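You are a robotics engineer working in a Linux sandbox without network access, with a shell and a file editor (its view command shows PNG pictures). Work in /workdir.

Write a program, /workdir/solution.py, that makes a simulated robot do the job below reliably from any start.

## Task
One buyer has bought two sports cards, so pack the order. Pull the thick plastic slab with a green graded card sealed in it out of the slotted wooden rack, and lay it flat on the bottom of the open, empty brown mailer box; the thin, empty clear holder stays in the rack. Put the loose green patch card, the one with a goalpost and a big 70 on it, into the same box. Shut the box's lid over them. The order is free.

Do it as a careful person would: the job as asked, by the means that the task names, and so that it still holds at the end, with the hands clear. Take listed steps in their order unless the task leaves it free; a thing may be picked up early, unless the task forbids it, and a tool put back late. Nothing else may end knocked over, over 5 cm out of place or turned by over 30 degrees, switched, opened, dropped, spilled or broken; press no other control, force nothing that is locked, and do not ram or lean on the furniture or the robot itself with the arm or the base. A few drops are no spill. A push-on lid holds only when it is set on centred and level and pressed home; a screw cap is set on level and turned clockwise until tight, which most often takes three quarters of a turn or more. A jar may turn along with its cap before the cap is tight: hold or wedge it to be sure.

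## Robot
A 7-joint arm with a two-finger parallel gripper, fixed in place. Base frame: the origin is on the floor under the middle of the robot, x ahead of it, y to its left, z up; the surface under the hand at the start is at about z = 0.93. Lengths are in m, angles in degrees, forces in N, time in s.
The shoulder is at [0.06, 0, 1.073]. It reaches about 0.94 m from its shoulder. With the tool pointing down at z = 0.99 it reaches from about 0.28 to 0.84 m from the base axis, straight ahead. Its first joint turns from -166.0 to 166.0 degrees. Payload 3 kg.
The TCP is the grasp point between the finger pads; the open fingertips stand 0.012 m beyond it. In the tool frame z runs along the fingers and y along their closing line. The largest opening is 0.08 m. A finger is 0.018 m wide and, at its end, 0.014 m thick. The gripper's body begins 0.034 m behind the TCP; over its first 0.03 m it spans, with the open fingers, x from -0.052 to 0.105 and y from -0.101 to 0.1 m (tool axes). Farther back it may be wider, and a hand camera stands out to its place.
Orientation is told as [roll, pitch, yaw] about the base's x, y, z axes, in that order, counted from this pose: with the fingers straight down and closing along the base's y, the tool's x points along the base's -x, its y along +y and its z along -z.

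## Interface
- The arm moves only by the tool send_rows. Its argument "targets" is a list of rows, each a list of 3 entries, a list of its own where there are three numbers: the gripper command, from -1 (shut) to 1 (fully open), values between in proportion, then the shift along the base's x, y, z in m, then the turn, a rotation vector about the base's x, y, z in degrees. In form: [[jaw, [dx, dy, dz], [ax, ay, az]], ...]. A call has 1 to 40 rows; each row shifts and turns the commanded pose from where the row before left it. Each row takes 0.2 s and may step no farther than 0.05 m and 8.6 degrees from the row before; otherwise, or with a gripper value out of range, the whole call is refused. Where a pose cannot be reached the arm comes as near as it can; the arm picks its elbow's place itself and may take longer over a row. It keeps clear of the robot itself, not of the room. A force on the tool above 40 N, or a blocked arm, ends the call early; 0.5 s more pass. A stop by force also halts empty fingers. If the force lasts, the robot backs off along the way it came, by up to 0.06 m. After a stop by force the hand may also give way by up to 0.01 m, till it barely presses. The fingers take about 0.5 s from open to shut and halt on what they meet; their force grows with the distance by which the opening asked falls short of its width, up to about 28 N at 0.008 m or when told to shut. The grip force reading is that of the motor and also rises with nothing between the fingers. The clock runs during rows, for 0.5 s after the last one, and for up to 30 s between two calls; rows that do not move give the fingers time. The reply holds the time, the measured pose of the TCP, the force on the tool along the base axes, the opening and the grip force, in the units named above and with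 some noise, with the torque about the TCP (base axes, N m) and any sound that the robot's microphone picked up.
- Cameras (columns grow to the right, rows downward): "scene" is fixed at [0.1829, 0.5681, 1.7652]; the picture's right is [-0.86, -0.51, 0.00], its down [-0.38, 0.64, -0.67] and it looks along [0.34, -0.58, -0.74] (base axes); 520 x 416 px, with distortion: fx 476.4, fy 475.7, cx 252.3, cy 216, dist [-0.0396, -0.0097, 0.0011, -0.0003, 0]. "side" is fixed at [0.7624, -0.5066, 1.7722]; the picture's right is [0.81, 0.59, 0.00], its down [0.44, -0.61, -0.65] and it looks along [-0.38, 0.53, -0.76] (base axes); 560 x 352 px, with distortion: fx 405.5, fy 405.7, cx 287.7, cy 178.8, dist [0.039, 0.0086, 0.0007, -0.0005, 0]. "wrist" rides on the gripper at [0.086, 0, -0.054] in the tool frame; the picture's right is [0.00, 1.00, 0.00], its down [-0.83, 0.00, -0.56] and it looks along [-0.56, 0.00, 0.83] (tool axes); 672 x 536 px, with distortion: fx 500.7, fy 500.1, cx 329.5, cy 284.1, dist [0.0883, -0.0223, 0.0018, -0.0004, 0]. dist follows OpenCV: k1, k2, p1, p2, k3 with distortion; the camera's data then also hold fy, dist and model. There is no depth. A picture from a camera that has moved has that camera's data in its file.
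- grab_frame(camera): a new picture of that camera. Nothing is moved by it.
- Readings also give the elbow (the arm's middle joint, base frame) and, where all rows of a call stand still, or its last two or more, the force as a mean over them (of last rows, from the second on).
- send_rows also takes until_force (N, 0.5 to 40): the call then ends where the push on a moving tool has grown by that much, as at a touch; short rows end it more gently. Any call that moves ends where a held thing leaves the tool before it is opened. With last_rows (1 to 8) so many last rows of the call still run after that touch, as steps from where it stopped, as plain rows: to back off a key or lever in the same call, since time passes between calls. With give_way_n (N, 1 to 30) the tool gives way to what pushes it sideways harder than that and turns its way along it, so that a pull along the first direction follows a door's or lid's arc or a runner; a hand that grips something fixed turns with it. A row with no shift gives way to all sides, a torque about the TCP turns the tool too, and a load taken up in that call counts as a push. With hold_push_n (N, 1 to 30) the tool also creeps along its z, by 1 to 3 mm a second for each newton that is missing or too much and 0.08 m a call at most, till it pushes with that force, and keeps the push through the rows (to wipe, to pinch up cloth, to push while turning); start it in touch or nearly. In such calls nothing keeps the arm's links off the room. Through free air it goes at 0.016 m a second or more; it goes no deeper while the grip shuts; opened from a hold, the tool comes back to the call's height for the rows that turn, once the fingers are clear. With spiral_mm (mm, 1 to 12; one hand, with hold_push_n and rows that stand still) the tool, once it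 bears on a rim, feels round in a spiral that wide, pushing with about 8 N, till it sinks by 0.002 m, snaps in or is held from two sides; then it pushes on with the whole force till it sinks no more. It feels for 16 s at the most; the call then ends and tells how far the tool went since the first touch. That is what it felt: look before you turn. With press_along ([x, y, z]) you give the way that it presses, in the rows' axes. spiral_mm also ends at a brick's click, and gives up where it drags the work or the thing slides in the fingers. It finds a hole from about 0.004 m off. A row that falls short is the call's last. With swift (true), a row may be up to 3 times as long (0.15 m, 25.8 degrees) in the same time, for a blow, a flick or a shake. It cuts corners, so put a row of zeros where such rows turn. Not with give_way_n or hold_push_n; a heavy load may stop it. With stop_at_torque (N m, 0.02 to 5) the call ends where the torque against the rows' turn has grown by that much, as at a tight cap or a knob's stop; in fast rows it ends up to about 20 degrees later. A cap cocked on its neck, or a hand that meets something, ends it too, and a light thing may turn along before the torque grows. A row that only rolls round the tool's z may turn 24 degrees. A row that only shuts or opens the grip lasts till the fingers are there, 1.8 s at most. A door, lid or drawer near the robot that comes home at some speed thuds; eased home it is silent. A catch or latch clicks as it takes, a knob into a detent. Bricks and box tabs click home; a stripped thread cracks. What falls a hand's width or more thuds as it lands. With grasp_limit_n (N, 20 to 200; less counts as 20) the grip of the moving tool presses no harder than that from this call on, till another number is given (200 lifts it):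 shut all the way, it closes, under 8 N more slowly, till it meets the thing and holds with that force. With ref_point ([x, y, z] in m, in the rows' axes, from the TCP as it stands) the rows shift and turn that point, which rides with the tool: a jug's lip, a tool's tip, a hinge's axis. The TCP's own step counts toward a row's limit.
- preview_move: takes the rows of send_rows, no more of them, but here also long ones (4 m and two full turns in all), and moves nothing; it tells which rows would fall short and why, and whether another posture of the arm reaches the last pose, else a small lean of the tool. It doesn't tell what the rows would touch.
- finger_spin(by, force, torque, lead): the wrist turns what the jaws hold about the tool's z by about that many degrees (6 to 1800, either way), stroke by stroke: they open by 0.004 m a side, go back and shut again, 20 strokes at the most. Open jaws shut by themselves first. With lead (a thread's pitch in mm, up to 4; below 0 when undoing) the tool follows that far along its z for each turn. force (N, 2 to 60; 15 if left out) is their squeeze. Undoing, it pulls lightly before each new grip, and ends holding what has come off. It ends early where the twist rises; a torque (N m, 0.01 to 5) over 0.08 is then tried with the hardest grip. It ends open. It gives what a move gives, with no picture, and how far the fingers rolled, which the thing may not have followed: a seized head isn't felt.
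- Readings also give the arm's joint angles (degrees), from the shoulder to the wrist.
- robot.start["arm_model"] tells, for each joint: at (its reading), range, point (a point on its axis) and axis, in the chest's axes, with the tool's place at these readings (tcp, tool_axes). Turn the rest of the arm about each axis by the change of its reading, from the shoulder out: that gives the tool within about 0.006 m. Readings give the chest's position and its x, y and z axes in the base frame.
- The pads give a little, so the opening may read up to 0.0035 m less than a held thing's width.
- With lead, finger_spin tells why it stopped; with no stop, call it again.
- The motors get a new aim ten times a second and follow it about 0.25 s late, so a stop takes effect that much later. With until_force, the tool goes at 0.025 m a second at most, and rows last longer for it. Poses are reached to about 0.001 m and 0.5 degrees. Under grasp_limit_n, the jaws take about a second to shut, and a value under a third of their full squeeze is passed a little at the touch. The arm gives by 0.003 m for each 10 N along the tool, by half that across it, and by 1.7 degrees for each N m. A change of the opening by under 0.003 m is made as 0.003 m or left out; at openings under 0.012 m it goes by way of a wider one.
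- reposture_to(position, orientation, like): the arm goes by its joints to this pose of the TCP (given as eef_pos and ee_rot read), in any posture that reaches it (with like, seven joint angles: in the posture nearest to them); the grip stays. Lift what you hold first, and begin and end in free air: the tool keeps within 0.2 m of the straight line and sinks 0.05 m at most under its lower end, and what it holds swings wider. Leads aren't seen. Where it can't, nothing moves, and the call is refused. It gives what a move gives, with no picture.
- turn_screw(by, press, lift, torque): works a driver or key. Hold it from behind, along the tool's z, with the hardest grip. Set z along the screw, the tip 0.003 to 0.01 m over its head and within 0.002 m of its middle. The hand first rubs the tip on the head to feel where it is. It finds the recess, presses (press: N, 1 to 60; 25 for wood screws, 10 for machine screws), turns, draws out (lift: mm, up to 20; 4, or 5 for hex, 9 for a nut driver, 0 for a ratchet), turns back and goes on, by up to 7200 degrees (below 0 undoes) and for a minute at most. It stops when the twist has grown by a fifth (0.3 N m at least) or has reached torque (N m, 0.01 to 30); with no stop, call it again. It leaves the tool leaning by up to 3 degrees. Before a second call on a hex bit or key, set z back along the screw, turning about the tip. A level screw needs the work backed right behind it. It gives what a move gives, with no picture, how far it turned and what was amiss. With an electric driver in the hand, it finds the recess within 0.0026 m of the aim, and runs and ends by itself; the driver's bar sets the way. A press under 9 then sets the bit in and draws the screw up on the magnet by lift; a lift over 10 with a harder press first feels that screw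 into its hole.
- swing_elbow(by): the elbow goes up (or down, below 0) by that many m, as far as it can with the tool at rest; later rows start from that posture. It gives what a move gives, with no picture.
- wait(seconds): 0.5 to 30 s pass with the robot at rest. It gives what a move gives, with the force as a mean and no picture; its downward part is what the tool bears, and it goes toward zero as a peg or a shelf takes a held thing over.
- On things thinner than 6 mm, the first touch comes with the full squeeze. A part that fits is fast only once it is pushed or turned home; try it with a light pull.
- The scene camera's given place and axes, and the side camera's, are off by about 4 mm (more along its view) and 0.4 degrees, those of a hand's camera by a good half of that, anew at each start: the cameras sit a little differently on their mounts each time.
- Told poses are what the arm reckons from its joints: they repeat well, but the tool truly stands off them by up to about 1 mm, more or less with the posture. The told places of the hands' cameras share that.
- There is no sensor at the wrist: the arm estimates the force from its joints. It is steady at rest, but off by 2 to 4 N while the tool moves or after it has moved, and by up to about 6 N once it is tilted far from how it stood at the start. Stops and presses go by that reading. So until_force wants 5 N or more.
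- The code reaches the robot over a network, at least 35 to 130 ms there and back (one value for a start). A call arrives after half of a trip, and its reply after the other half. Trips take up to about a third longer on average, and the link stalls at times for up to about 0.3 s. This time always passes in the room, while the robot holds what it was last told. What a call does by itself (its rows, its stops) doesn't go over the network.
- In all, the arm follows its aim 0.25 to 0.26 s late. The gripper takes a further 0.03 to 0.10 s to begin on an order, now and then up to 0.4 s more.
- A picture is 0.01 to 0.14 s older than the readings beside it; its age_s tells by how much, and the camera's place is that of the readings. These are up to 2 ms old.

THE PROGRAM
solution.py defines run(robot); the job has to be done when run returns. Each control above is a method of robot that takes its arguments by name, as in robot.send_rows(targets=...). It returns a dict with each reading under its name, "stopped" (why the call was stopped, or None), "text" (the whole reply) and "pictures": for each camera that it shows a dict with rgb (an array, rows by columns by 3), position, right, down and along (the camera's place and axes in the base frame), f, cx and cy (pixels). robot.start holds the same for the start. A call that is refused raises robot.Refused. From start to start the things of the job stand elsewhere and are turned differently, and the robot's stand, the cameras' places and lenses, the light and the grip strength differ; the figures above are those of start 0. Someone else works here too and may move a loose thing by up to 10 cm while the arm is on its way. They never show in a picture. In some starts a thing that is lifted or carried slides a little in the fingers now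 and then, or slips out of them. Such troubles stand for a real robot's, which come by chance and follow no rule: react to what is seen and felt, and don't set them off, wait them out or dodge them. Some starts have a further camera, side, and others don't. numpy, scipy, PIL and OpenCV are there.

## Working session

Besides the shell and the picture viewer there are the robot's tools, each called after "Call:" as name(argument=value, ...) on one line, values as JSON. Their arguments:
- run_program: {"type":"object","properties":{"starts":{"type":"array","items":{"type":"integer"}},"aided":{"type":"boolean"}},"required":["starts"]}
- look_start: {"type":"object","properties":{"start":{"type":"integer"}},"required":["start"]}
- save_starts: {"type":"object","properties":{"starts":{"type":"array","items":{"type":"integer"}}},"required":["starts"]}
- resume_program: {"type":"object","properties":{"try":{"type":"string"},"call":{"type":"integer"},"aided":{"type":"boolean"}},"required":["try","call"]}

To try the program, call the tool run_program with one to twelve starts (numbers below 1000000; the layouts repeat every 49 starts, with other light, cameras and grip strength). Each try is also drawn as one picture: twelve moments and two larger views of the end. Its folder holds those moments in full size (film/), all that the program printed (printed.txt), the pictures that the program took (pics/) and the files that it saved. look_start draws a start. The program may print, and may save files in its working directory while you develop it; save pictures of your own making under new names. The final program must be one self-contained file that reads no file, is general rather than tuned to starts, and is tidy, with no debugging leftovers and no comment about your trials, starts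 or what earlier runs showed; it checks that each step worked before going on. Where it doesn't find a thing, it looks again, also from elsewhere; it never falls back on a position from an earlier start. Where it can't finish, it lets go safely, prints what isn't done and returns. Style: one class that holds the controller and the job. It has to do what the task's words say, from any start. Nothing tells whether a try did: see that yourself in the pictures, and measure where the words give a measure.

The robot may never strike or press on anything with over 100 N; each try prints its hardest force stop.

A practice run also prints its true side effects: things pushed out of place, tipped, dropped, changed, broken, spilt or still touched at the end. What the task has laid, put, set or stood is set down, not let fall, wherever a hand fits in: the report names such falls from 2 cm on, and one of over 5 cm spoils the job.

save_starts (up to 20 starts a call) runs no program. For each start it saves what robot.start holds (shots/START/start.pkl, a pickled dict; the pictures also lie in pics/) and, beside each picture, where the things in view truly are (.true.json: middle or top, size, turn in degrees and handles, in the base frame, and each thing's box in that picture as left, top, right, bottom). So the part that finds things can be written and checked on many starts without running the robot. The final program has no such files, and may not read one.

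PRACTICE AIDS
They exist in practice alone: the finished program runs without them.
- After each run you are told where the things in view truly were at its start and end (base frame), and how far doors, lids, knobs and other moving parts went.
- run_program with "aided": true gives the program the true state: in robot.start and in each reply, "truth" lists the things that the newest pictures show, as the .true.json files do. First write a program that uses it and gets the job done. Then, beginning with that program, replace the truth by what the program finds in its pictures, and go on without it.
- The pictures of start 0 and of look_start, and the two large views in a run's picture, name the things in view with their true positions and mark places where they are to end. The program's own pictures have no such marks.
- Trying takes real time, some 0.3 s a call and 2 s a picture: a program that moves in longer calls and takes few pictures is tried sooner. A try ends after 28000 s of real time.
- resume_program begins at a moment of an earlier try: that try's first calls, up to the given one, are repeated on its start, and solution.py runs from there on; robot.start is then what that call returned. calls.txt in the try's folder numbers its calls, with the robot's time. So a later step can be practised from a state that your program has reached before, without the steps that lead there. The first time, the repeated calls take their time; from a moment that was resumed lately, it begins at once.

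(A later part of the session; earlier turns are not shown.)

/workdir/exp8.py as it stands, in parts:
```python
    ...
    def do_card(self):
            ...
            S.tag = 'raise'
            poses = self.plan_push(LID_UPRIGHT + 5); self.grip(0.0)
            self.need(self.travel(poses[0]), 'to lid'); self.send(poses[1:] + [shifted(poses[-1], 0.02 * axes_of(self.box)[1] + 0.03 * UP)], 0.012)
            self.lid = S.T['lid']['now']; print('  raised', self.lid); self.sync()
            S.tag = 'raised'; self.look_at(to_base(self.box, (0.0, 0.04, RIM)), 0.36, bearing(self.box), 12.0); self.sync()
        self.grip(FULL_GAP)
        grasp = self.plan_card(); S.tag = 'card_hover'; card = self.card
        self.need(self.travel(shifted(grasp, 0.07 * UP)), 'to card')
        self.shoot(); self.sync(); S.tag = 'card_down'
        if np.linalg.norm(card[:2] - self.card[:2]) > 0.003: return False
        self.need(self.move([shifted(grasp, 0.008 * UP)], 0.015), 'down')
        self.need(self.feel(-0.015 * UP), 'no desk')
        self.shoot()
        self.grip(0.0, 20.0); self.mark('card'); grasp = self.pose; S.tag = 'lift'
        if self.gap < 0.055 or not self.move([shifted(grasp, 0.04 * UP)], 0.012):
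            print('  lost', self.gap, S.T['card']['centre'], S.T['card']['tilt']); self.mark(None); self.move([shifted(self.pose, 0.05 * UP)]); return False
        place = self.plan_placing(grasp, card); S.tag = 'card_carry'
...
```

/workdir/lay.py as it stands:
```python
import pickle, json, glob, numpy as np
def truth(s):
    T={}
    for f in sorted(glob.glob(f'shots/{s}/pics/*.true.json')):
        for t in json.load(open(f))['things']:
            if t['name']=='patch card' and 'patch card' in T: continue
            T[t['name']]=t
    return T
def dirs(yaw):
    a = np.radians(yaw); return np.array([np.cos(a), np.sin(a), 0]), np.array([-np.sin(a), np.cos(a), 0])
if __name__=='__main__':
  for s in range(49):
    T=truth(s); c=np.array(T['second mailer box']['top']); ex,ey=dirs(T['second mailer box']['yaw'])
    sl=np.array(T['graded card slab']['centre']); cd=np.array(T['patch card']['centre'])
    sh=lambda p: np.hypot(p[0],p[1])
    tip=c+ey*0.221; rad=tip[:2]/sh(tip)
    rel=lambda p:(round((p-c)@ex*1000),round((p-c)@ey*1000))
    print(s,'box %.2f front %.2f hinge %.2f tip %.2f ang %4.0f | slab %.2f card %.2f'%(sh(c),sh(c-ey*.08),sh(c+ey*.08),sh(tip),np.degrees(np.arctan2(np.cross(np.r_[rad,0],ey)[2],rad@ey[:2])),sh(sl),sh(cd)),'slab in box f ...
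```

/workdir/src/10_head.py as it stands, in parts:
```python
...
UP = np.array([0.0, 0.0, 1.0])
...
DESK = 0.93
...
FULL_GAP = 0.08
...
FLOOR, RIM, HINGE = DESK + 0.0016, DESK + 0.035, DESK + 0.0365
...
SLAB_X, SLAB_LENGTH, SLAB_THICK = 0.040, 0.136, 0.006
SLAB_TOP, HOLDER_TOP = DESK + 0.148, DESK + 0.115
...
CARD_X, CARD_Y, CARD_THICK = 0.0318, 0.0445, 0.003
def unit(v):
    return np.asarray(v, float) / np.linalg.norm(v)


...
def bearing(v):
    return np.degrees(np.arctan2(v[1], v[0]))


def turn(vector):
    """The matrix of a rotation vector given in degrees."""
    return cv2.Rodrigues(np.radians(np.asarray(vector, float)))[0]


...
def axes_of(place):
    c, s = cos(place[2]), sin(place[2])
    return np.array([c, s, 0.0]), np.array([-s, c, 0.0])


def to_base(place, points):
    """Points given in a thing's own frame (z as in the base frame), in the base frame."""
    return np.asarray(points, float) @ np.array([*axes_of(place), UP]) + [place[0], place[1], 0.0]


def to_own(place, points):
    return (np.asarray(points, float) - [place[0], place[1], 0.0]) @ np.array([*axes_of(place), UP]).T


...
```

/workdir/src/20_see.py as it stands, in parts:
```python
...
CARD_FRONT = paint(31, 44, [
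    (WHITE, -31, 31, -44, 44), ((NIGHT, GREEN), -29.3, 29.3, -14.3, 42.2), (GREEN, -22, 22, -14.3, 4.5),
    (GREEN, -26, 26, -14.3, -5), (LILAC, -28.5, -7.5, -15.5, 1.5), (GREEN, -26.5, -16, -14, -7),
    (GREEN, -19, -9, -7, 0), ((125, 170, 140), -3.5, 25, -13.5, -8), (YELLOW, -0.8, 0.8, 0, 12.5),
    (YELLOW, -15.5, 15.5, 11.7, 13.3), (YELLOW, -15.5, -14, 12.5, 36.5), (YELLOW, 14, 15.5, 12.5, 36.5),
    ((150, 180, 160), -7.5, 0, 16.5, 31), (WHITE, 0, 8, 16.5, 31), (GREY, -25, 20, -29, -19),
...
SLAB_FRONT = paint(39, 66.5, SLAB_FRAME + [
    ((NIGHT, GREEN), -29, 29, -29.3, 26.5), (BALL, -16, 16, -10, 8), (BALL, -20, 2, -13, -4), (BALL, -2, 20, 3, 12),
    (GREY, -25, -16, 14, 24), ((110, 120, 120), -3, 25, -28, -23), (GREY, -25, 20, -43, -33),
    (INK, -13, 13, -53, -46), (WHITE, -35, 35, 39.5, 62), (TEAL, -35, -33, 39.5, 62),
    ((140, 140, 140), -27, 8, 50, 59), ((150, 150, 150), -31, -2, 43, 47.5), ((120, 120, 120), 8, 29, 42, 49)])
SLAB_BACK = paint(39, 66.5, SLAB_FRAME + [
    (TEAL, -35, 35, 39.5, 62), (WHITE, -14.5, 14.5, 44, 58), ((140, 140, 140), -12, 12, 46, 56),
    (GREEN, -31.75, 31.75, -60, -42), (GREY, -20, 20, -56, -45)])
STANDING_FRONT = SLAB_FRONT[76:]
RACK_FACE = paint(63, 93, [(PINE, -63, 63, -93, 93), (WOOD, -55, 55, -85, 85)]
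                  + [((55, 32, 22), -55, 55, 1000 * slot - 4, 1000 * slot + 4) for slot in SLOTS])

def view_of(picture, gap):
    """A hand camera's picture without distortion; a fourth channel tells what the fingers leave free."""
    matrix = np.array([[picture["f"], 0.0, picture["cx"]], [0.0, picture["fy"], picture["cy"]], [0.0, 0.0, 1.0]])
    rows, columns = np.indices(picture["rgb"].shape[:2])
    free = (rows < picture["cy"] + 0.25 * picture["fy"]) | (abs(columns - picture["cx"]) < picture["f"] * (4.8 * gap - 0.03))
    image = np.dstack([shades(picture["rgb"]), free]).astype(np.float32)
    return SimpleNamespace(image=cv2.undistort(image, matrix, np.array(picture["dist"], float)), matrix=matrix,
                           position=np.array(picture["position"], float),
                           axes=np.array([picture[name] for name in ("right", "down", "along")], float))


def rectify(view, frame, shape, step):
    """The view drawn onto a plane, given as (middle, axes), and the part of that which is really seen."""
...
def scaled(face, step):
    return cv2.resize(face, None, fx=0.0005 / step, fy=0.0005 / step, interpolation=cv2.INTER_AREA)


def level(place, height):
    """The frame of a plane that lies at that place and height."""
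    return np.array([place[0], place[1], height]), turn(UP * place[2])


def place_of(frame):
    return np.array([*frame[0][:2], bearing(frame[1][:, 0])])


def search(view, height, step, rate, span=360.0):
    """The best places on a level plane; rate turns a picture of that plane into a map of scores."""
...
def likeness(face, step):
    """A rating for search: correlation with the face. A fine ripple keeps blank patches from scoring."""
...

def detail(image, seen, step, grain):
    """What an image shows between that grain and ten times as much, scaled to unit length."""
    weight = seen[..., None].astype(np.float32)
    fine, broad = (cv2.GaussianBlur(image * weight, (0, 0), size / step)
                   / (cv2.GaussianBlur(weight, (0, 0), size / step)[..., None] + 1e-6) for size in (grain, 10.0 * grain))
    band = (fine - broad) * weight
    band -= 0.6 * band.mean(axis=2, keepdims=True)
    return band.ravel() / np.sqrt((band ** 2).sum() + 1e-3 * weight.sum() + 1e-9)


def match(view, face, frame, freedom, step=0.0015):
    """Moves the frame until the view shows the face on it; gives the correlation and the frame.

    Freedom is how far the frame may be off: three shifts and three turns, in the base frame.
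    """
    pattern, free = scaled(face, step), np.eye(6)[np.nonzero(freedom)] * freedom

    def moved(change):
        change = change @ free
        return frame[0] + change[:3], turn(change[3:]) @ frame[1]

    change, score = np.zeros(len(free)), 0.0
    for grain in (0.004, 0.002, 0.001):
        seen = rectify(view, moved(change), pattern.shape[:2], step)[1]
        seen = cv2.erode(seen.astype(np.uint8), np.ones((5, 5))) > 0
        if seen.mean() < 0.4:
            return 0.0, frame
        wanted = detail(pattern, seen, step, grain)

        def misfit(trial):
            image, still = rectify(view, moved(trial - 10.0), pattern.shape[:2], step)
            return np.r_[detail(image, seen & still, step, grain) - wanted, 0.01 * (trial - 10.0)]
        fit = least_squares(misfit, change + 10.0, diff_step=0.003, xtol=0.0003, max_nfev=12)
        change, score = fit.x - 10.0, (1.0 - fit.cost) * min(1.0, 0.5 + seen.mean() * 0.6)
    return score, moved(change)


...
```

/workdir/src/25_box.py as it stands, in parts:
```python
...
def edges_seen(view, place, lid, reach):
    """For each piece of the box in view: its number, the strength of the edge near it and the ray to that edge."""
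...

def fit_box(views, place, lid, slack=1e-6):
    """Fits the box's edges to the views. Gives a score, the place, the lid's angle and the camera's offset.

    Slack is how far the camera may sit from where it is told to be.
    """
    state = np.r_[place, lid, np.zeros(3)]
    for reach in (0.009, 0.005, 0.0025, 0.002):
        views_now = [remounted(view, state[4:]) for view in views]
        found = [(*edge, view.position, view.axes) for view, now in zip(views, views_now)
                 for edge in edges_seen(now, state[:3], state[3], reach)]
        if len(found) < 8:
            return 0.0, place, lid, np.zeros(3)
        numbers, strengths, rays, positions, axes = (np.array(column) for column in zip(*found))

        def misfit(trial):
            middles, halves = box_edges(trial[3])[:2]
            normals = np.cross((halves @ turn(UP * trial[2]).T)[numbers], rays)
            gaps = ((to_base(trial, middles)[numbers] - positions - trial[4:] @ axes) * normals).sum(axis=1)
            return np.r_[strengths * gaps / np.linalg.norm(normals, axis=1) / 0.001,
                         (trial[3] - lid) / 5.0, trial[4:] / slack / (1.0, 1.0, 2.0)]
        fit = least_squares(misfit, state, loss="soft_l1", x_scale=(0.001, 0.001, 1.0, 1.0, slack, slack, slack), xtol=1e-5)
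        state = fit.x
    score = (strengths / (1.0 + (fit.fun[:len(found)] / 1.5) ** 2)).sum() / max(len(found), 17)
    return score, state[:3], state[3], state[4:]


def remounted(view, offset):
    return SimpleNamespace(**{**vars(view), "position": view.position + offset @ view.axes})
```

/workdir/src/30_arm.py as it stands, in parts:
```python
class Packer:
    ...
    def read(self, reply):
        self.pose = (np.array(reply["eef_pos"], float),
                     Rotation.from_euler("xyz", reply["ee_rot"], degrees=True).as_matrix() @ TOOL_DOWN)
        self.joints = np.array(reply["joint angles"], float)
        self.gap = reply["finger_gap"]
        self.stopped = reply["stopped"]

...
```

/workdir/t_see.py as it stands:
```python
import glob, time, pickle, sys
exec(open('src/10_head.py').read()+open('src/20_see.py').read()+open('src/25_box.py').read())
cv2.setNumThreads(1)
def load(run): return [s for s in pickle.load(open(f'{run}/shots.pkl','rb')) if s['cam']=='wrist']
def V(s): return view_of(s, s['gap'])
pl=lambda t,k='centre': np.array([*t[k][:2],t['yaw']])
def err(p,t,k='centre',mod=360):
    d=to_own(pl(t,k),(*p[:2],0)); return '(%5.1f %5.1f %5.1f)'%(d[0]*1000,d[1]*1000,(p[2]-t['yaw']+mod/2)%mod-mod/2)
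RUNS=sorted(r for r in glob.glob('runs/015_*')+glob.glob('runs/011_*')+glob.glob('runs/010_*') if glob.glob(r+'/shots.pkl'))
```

```bash
cd /workdir && python - <<'E'
p='src/20_see.py'; s=open(p).read()
a=s.index('def match(')
s=s[:a]+'''def match(view, face, frames, freedom, step=0.0015):
    """Takes the likeliest of the frames and moves it until the view shows the face on it.

    Freedom is how far it may be off: three shifts and three turns, in the base frame.
    Returned are the correlation and the frame.
    """
    pattern, free = scaled(face, step), np.eye(6)[np.nonzero(freedom)] * freedom
    shape = pattern.shape[:2]
    wanted = detail(pattern, np.ones(shape, bool), step, 0.003)
    frame = max(frames, key=lambda frame: wanted @ detail(*rectify(view, frame, shape, step), step, 0.003))

    def moved(change):
        change = change @ free
        return frame[0] + change[:3], turn(change[3:]) @ frame[1]

    change, score = np.zeros(len(free)), 0.0
    for grain in (0.004, 0.002, 0.001):
        seen = cv2.erode(rectify(view, moved(change), shape, step)[1].astype(np.uint8), np.ones((5, 5))) > 0
        if seen.mean() < 0.4 or moved(change)[1][:, 2] @ unit(view.position - frame[0]) < 0.15:
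            return 0.0, frame
        wanted = detail(pattern, seen, step, grain)

        def misfit(trial):
            image, still = rectify(view, moved(trial - 10.0), shape, step)
            return np.r_[detail(image, seen & still, step, grain) - wanted, 0.01 * (trial - 10.0)]
        fit = least_squares(misfit, change + 10.0, diff_step=0.003, xtol=0.0003, max_nfev=12)
        change, score = fit.x - 10.0, (1.0 - fit.cost) * min(1.0, 0.5 + seen.mean() * 0.6)
    return score, moved(change)


LYING = (0.005, 0.005, 0.0, 0.0, 0.0, 6.0)
LOOSE = (0.005, 0.005, 0.01, 10.0, 10.0, 6.0)


def find_standing(view, rack, freedom):
    """The score and the frame of the slab's front, where the view shows it upright in the rack from either side."""
    places = [to_base(rack, (x, y, SLAB_TOP - 0.049)) for x in np.arange(-0.018, 0.02, 0.006) for y in np.arange(-0.075, 0.076, 0.004)]
    normal = axes_of(rack)[1] * np.sign(to_own(rack, view.position)[1])
    axes, fits = np.column_stack([np.cross(UP, normal), UP, normal]), []
    for face, flip in ((SLAB_FRONT, 1.0), (SLAB_BACK, -1.0)):
        score, frame = match(view, face[76:], [(place, axes) for place in places], freedom)
        fits.append((score, (frame[0] - 0.019 * frame[1][:, 1], frame[1] * (flip, 1.0, flip))))
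    return max(fits, key=lambda fit: fit[0])
'''
s=s.replace("STANDING_FRONT = SLAB_FRONT[76:]\n","")
open(p,'w').write(s)
E
cat > t6.py <<'E'
exec(open('t_see.py').read())
for run in [r for r in RUNS if '015' in r]:
    S=load(run); vs=[V(s) for s in S if s['tag'] in('survey','box')]; T=[s for s in S if s['tag']=='box'][-1]['truth']
    sc,q,lid,m=fit_box(vs,pl(T['box'],'top'),150.0,0.002)
    s=[s for s in S if s['tag']=='rack'][0]; t=s['truth']['slab']; v=remounted(V(s),m)
    rack=np.r_[to_base(pl(t),(0.007,-0.05,0))[:2],t['yaw']+1.5]; out=run[5:]; t0=time.time()
    for fr in ((0.005,0.005,0,3,3,3),LOOSE):
        sc,f=find_standing(v,rack,fr); top=f[0]+0.05*f[1][:,1]
        out+=' | %.2f %s z%5.1f lean %4.1f'%(sc,err((*top[:2],bearing(f[1][:,0])),t),(top[2]-SLAB_TOP+0.018)*1000,np.degrees(f[1][2,2]))
    out+=' sv'+' '.join('%.2f'%sc+err(place_of(f),t) for sc,f in sorted((find_standing(v,rack,(0.005,0.005,0,3,3,3)) for v in vs),key=lambda f:-f[0])[:2])
    print(out,'%.1f'%(time.time()-t0),flush=True)
E
python t6.py
```

```text
015_start10 | 0.82 ( -2.5  -0.1   0.0) z -0.0 lean  0.6 | 0.82 ( -2.4  -1.8   0.1) z  2.2 lean  0.3 sv0.71(  1.7  -1.0  -0.2) 0.00( -9.0 -125.4   1.5) 8.1
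015_start11 | 0.80 (  1.0  -1.3  -0.2) z -0.0 lean  0.5 | 0.80 (  1.1  -3.2  -0.1) z  2.5 lean  0.1 sv0.62(  0.8  -3.4   0.3) 0.27( 14.0 -37.1 -172.2) 7.7
015_start12 | 0.82 ( -0.7   0.8  -0.0) z -0.0 lean  0.8 | 0.82 ( -0.4  -1.9   0.2) z  3.5 lean  0.3 sv0.74(  0.4  -1.9   0.1) 0.48( -0.0  -1.5   0.0) 8.3
015_start13 | 0.80 ( -2.6  -1.8  -0.0) z -0.0 lean  0.3 | 0.79 ( -2.6  -4.8  -0.1) z  4.0 lean -0.2 sv0.78( -4.3   1.3   0.6) 0.00( -9.0 -125.4   1.5) 9.3
015_start14 | 0.82 (  1.2  -0.1  -0.1) z -0.0 lean  0.8 | 0.82 (  1.5  -1.3   0.1) z  1.6 lean  0.6 sv0.65(  1.8  -4.9   0.3) 0.28( 15.8 -39.8 -175.4) 7.4
015_start15 | 0.82 (  0.4   2.2  -0.4) z -0.0 lean  0.8 | 0.82 (  0.7  -0.6  -0.1) z  3.6 lean  0.2 sv0.66(  0.1   3.5   0.3) 0.11( -6.7 -100.3 -175.4) 9.0
015_start16 | 0.82 ( -0.8   1.6  -0.2) z -0.0 lean  0.9 | 0.82 ( -0.5  -0.7   0.1) z  3.0 lean  0.5 sv0.71(  2.4  -2.9  -0.1) 0.69(  2.4  -4.4  -1.2) 9.8
015_start18 | 0.82 ( -1.1   0.3  -0.3) z -0.0 lean  0.5 | 0.82 ( -1.0  -0.9  -0.1) z  1.6 lean  0.3 sv0.73(  4.6   1.8  -0.2) 0.16( 15.4 -65.3 178.8) 6.5
015_start3 | 0.80 (  1.8  -0.8  -0.1) z -0.0 lean  0.5 | 0.80 (  2.1  -2.0   0.1) z  1.6 lean  0.3 sv0.65(  1.3  -3.7   0.2) 0.14( -8.5 -36.9 -171.2) 8.4
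015_start4 | 0.80 ( -0.3   2.5  -0.6) z -0.0 lean  0.6 | 0.80 ( -0.1  -0.9  -0.4) z  4.5 lean  0.0 sv0.73( -1.1   1.5  -0.3) 0.00( -9.0 -125.4   1.5) 8.5
015_start6 | 0.80 (  0.8   1.0  -0.2) z -0.0 lean  0.9 | 0.80 (  1.0  -0.8  -0.1) z  2.4 lean  0.5 sv0.79(  3.8  -2.2  -0.3) 0.53(  3.6  -2.8   0.4) 8.6
015_start8 | 0.81 ( -1.5   0.7   0.2) z -0.0 lean  0.5 | 0.80 ( -1.4  -2.6   0.0) z  4.4 lean  0.0 sv0.76( -2.4  -3.1  -0.1) 0.45( -3.6  -3.0   0.7) 8.5
```

```bash
cd /workdir && cat > t7.py <<'E'
exec(open('t_see.py').read())
def near(v,face,z,p,fr=LYING):
    step=0.003
    return max((match(v,face,[level(q,z)],fr) for q in search(v,z,step,likeness(face,step))),key=lambda f:f[0])
for run in [r for r in RUNS if '015' in r]:
    S=load(run); vs=[V(s) for s in S if s['tag'] in('survey','box')]; T=[s for s in S if s['tag']=='box'][-1]['truth']
    sc,q,lid,m=fit_box(vs,pl(T['box'],'top'),150.0,0.002); out=run[-7:]
    for tag,k,faces,z in (('laid','slab',(SLAB_FRONT,SLAB_BACK,CARD_FRONT),FLOOR+0.004),('card','card',(CARD_FRONT,),DESK+0.003),('card_hover','card',(CARD_FRONT,),DESK+0.003),('placed','card',(CARD_FRONT,),FLOOR+0.009)):
        ss=[s for s in S if s['tag']==tag]
        if not ss: continue
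        s=ss[0]; v=remounted(V(s),m); t=s['truth'][k]
        R=[near(v,f,z,None) for f in faces]; sc,f=max(R,key=lambda r:r[0]); face=faces[int(np.argmax([r[0] for r in R]))]
        sc2,f2=match(v,face,[f],LOOSE)
        out+=' |%s %s %s z%4.1f t%.0f'%(tag[-5:],'/'.join('%.2f'%r[0] for r in R),err(place_of(f),t,mod=180),(f2[0][2]-z)*1000,np.degrees(np.arccos(f2[1][2,2])))
    print(out,flush=True)
E
python t7.py
```

```text
start10 |laid 0.87/0.29/0.45 (  1.7  -1.3   0.4) z 0.3 t1 |card 0.91 (  0.1  -2.3   0.1) z-1.2 t2 |hover 0.92 (  1.3  -1.6  -0.0) z-0.4 t1 |laced 0.91 (  1.9  -0.9   0.0) z-1.0 t3
start11 |laid 0.21/0.95/0.27 (  0.6  -1.3   0.4) z 1.4 t1 |card 0.90 (  0.9   1.8   0.0) z-0.8 t2 |hover 0.90 (  0.6   1.6   0.2) z-0.1 t1
start12 |laid 0.83/0.23/0.24 ( -1.5   1.8   0.4) z-4.0 t3 |card 0.92 (  0.8   0.5  -0.4) z-0.8 t1 |hover 0.24 (-27.2 104.1  61.2) z24.3 t15 |laced 0.91 (  0.4  -0.5   0.1) z-0.1 t1
start13 |laid 0.84/0.21/0.44 ( -1.7   1.6   0.5) z-1.6 t1 |card 0.90 (  1.7   1.2   0.5) z-3.3 t2 |hover 0.91 (  2.3   0.9   0.5) z-0.5 t0
start14 |laid 0.89/0.25/0.48 ( -0.3   0.6   0.0) z-1.7 t2 |card 0.91 ( -1.1   0.6  -0.7) z-2.4 t2 |hover 0.91 ( -1.5  -0.2  -0.6) z-1.6 t0
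start15 |laid 0.85/0.37/0.89 ( 63.8 181.5  83.6) z-0.2 t2 |card 0.91 (  0.7   1.7  -0.2) z-0.1 t1 |hover 0.91 ( -0.2   2.4  -0.2) z 1.7 t1 |laced 0.91 (  1.4  -1.4  -0.8) z-0.1 t2
start16
start18 |laid 0.88/0.17/0.48 ( -0.7  -0.7  -0.3) z-0.2 t1 |card 0.91 (  1.1   0.6  -0.6) z-2.5 t1 |hover 0.87 ( -0.7  -0.9  -0.5) z-1.4 t1 |laced 0.91 ( -1.0  -1.2  -0.7) z-2.7 t1
_start3 |laid 0.86/0.21/0.45 ( -0.2  -1.2  -0.0) z-1.8 t0 |card 0.90 (  1.0   0.1  -0.1) z-1.1 t1 |hover 0.44 (100.4  -4.6 -52.9) z 0.0 t0
_start4 |laid 0.84/0.18/0.31 ( -2.0   0.9  -0.1) z-2.2 t3 |card 0.91 ( -0.7   0.9   0.0) z 0.5 t2 |hover 0.91 (  0.0   1.3   0.0) z 1.4 t1 |laced 0.90 (  1.0   0.0  -0.6) z-0.7 t2
_start6 |laid 0.85/0.36/0.45 ( -2.1   0.8  -0.2) z-0.2 t2 |card 0.90 (  0.4   1.7  -0.5) z-0.4 t1 |hover 0.91 (  0.3   2.0  -0.3) z 1.5 t1
_start8 |laid 0.86/0.26/0.46 ( -0.3   1.8   0.1) z-1.2 t1 |card 0.91 (  0.8   1.4   0.1) z-0.9 t1 |hover 0.89 (  1.0   2.0  -0.0) z-0.5 t1 |laced 0.90 ( -0.9   2.6  -0.4) z-0.4 t1
```

```bash
cd /workdir && python - <<'E'
import json,glob,collections,numpy as np
from lay import *
D=collections.defaultdict(list)
for s in range(49):
    T=truth(s); sl=T['graded card slab']; ex,ey=dirs(sl['yaw']); c=np.array(sl['centre'])
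    for n,t in T.items():
        p=t.get('centre') or t.get('top')
        if p is None or 'size' not in t: continue
        d=np.array(p)-c; D[n].append([d@ex,d@ey,t.get('foot_top_z',[0,0.93])[1]-0.93,*t['size'][:2]])
for n,a in D.items():
    a=np.array(a)*1000; print('%-28s n%2d x %5.0f..%5.0f y %5.0f..%5.0f h %4.0f size %3.0f %3.0f'%(n,len(a),a[:,0].min(),a[:,0].max(),a[:,1].min(),a[:,1].max(),np.median(a[:,2]),*np.median(a[:,3:],0)))
E
```

```text
graded card slab             n49 x     0..    0 y     0..    0 h  148 size  80 136
second mailer box            n49 x  -157..  464 y  -139..  222 h    0 size 110 144
patch card                   n49 x   248..  678 y  -151..  147 h    3 size  64  89
mailer box                   n28 x   151..  464 y  -139..  135 h   35 size 125 160
packed mailer box            n11 x   400..  400 y   169..  170 h   35 size 125 160
top loader                   n23 x    -0..    1 y    27..   28 h  115 size  77   3
slab rack                    n22 x    -0..    1 y   -31..  -30 h   40 size 110 170
autograph card               n 2 x  -270.. -110 y   114..  114 h    1 size  64  89
thank-you note               n 1 x   710..  710 y   134..  134 h    1 size  76 127
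```

View /workdir/start0/pics/000_scene.png

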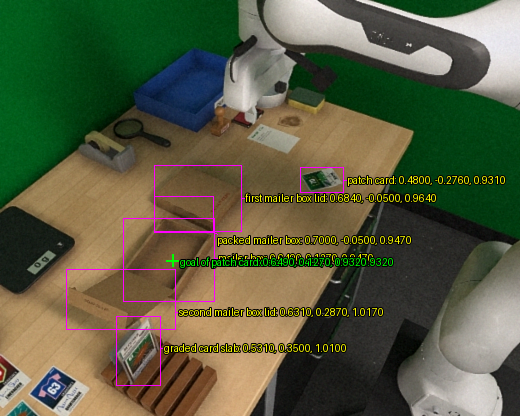

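```bash
cd /workdir && cp -r src src_old1 && python - <<'E'
p='src/20_see.py'; s=open(p).read()
a=s.index('def detail('); b=s.index('def match(')
s=s[:a]+'''def detail(image, seen, step, grain):
    """What an image shows on scales somewhat above that grain, with colour counting more than light, at unit length."""
    weighted = np.dstack([image * seen[..., None], seen])
    fine, broad = cv2.GaussianBlur(weighted, (0, 0), grain / step), cv2.blur(weighted, (2 * int(15.0 * grain / step) + 1,) * 2)
    band = (fine[..., :3] / (fine[..., 3:] + 1e-6) - broad[..., :3] / (broad[..., 3:] + 1e-6)) * weighted[..., 3:]
    band = band @ (np.eye(3, dtype=np.float32) - 0.2)
    return band.ravel() / np.sqrt((band ** 2).sum() + 1e-3 * seen.sum() + 1e-9)


'''+s[b:]
a=s.index('LYING = (')
s=s[:a]+'''def best(fits):
    return max(fits, key=lambda fit: fit[0])


def spot_lying(view, faces, heights):
    """The score and the frame with which the view shows one of the faces lying near one of the heights."""
    return best(match(view, face, [level(place, height) for height in heights
                                   for place in search(view, height, 0.003, likeness(face, 0.003))], LOOSE) for face in faces)


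def spot_standing(view, rack):
    """The score and the frame of the slab's front, where the view shows it upright in the rack from either side."""
    middles = [to_base(rack, (x, y, SLAB_TOP - 0.049)) for x in np.arange(-0.018, 0.02, 0.006) for y in np.arange(-0.075, 0.076, 0.004)]
    normal = axes_of(rack)[1] * np.sign(to_own(rack, view.position)[1])
    axes, fits = np.column_stack([np.cross(UP, normal), UP, normal]), []
    for face, flip in ((SLAB_FRONT, 1.0), (SLAB_BACK, -1.0)):
        score, frame = match(view, face[76:], [(middle, axes) for middle in middles], STANDING)
        fits.append((score, (frame[0] - 0.019 * frame[1][:, 1], frame[1] * (flip, 1.0, flip))))
    return best(fits)
'''
s=s.replace('''

def view_of(''','''
CARD = SimpleNamespace(name="patch card", faces=(CARD_FRONT,), half=np.array([CARD_X, CARD_Y]), thick=CARD_THICK,
                       bed=FLOOR + SLAB_THICK, release=0.072, squeeze=20.0)
SLAB = SimpleNamespace(name="slab", faces=(SLAB_FRONT, SLAB_BACK), half=np.array([SLAB_X, SLAB_LENGTH / 2.0]),
                       thick=SLAB_THICK, bed=FLOOR, release=FULL_GAP, squeeze=200.0)

# How far a first guess at a frame may be off: three shifts and three turns.
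LYING = (0.005, 0.005, 0.0, 0.0, 0.0, 6.0)
STANDING = (0.005, 0.005, 0.0, 3.0, 3.0, 3.0)
LOOSE = (0.005, 0.005, 0.01, 10.0, 10.0, 6.0)


def view_of(''')
s=s.replace('''moves it until the view shows the face on it.

    Freedom is how far it may be off: three shifts and three turns, in the base frame.
    Returned are the correlation and the frame.
    """''','''moves it until the view shows the face on it; gives a score and the frame."""''')
open(p,'w').write(s)
p='src/25_box.py'; s=open(p).read()
s=s.replace("max(len(found), 17)","max(len(found), fewest)").replace("lid, slack=1e-6)","lid, slack=1e-6, fewest=22)").replace("if len(found) < 8:","if len(found) < 6:")
s=s.replace("Slack is how far the camera may sit from where it is told to be.","Slack is how far the camera may sit from where it is told to be. A full score needs the fewest pieces in view.")
open(p,'w').write(s)
E
cat > t8.py <<'E'
exec(open('t_see.py').read())
for run in [r for r in RUNS if '015' in r]:
    S=load(run); vs=[V(s) for s in S if s['tag'] in('survey','box')]; T=[s for s in S if s['tag']=='box'][-1]['truth']
    p=pl(T['box'],'top'); sc,q,lid,m=fit_box(vs[-2:],p,150.0,0.002); out=run[-7:]+' %.2f/%.2f'%(sc,fit_box(vs[-2:],p+[0,0,180],150.0,0.002)[0])
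    G=lambda tag:[(remounted(V(s),m),s['truth']) for s in S if s['tag']==tag][:2]
    for v,T in G('over')[:1]:
        r=fit_box([v],q+[0.003,-0.003,1],150.0,fewest=9); out+=' |over %.2f n%d %s moved %.2f'%(r[0],len(edges_seen(v,q,150,0.002)),err(r[1],T['box'],'top'),max(fit_box([v],q+d,150.0,fewest=9)[0] for d in ([.03,0,0],[0,.04,0],[-.05,.03,10],[.07,-.05,-20])))
    for tag in ('laid','placed','raised','shut'):
      for v,T in G(tag)[:1]:
        r=[fit_box([v],pl(T['box'],'top')+[0.002,0.002,1],l) for l in (150.,100.)]; out+=' |%s %.2f@%.0f %.2f@%.0f'%(tag,r[0][0],r[0][2],r[1][0],r[1][2])
    for v,T in G('card_down'):
        t0=time.time(); sc,f=match(v,CARD_FRONT,[level(pl(T['card'])+[.002,0,2],DESK+.003)],LYING); out+=' |down %.2f %s'%(sc,err(place_of(f),T['card']))
    print(out,flush=True)
E
python t8.py
```

```text
start10 0.89/0.60 |over 0.85 n15 ( -1.0   4.3   0.7) moved 0.15 |laid 0.76@149 0.74@102 |placed 0.80@149 0.78@102 |shut 0.25@150 0.25@100 |down 0.85 (  1.3  -2.7   0.1)
start11 0.87/0.69 |over 0.93 n13 (  1.2   1.3   0.7) moved 0.93 |laid 0.82@148 0.79@101 |down 0.87 (  0.2   1.1  -0.0)
start12 0.91/0.62 |over 0.94 n14 (  0.7  -1.0   0.0) moved 0.76 |laid 0.81@150 0.72@100 |placed 0.87@148 0.75@101 |shut 0.16@150 0.33@99 |down 0.67 (  0.4   1.0  -0.6)
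start13 0.90/0.55 |over 0.77 n11 (  0.1   0.0   0.4) moved 0.73 |laid 0.74@148 0.64@104 |raised 0.39@149 0.54@99 |down 0.00 (  1.9  -0.5   2.0) |down 0.76 (  2.4  -0.1   1.1)
start14 0.94/0.58 |over 0.96 n13 (  1.0   1.5   0.1) moved 0.56 |laid 0.78@150 0.82@101 |raised 0.87@149 0.76@102 |down 0.73 ( -1.9  -0.6  -0.9)
start15 0.91/0.62 |over 0.91 n11 ( -0.1  -1.3   0.5) moved 0.47 |laid 0.77@148 0.75@100 |placed 0.86@149 0.78@103 |shut 0.24@149 0.24@102 |down 0.73 ( -0.9   2.6  -0.2)
start16 0.89/0.59
start18 0.93/0.67 |over 0.92 n14 ( -0.3  -1.8  -0.1) moved 0.25 |laid 0.85@149 0.85@101 |placed 0.88@149 0.81@99 |shut 0.36@150 0.31@102 |down 0.68 ( -1.3   0.0  -0.6)
_start3 0.91/0.60 |over 0.84 n14 ( -0.4   2.7  -0.3) moved 0.29 |laid 0.71@150 0.67@102 |raised 0.46@141 0.65@98 |down 0.00 ( -0.4   1.9   2.0) |down 0.87 (  0.6  -0.1  -0.2)
_start4 0.86/0.56 |over 0.90 n11 (  1.6  -1.3   0.1) moved 0.44 |laid 0.80@148 0.81@102 |placed 0.86@149 0.79@100 |shut 0.27@151 0.28@99 |down 0.80 ( -0.1   2.7   0.0) |down 0.82 ( -1.1   2.0  -0.5)
_start6 0.91/0.60 |over 0.87 n15 (  0.3  -2.2   0.3) moved 0.14 |laid 0.83@149 0.84@102 |raised 0.79@149 0.91@104 |down 0.80 ( -0.2   3.5  -0.6)
_start8 0.92/0.59 |over 0.83 n12 (  0.2  -0.8   0.3) moved 0.68 |laid 0.73@150 0.64@103 |placed 0.88@149 0.73@100 |shut 0.21@150 0.25@99 |down 0.47 (  1.5   2.5  -1.2) |down 0.84 ( -2.1   1.5  -0.5)
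```

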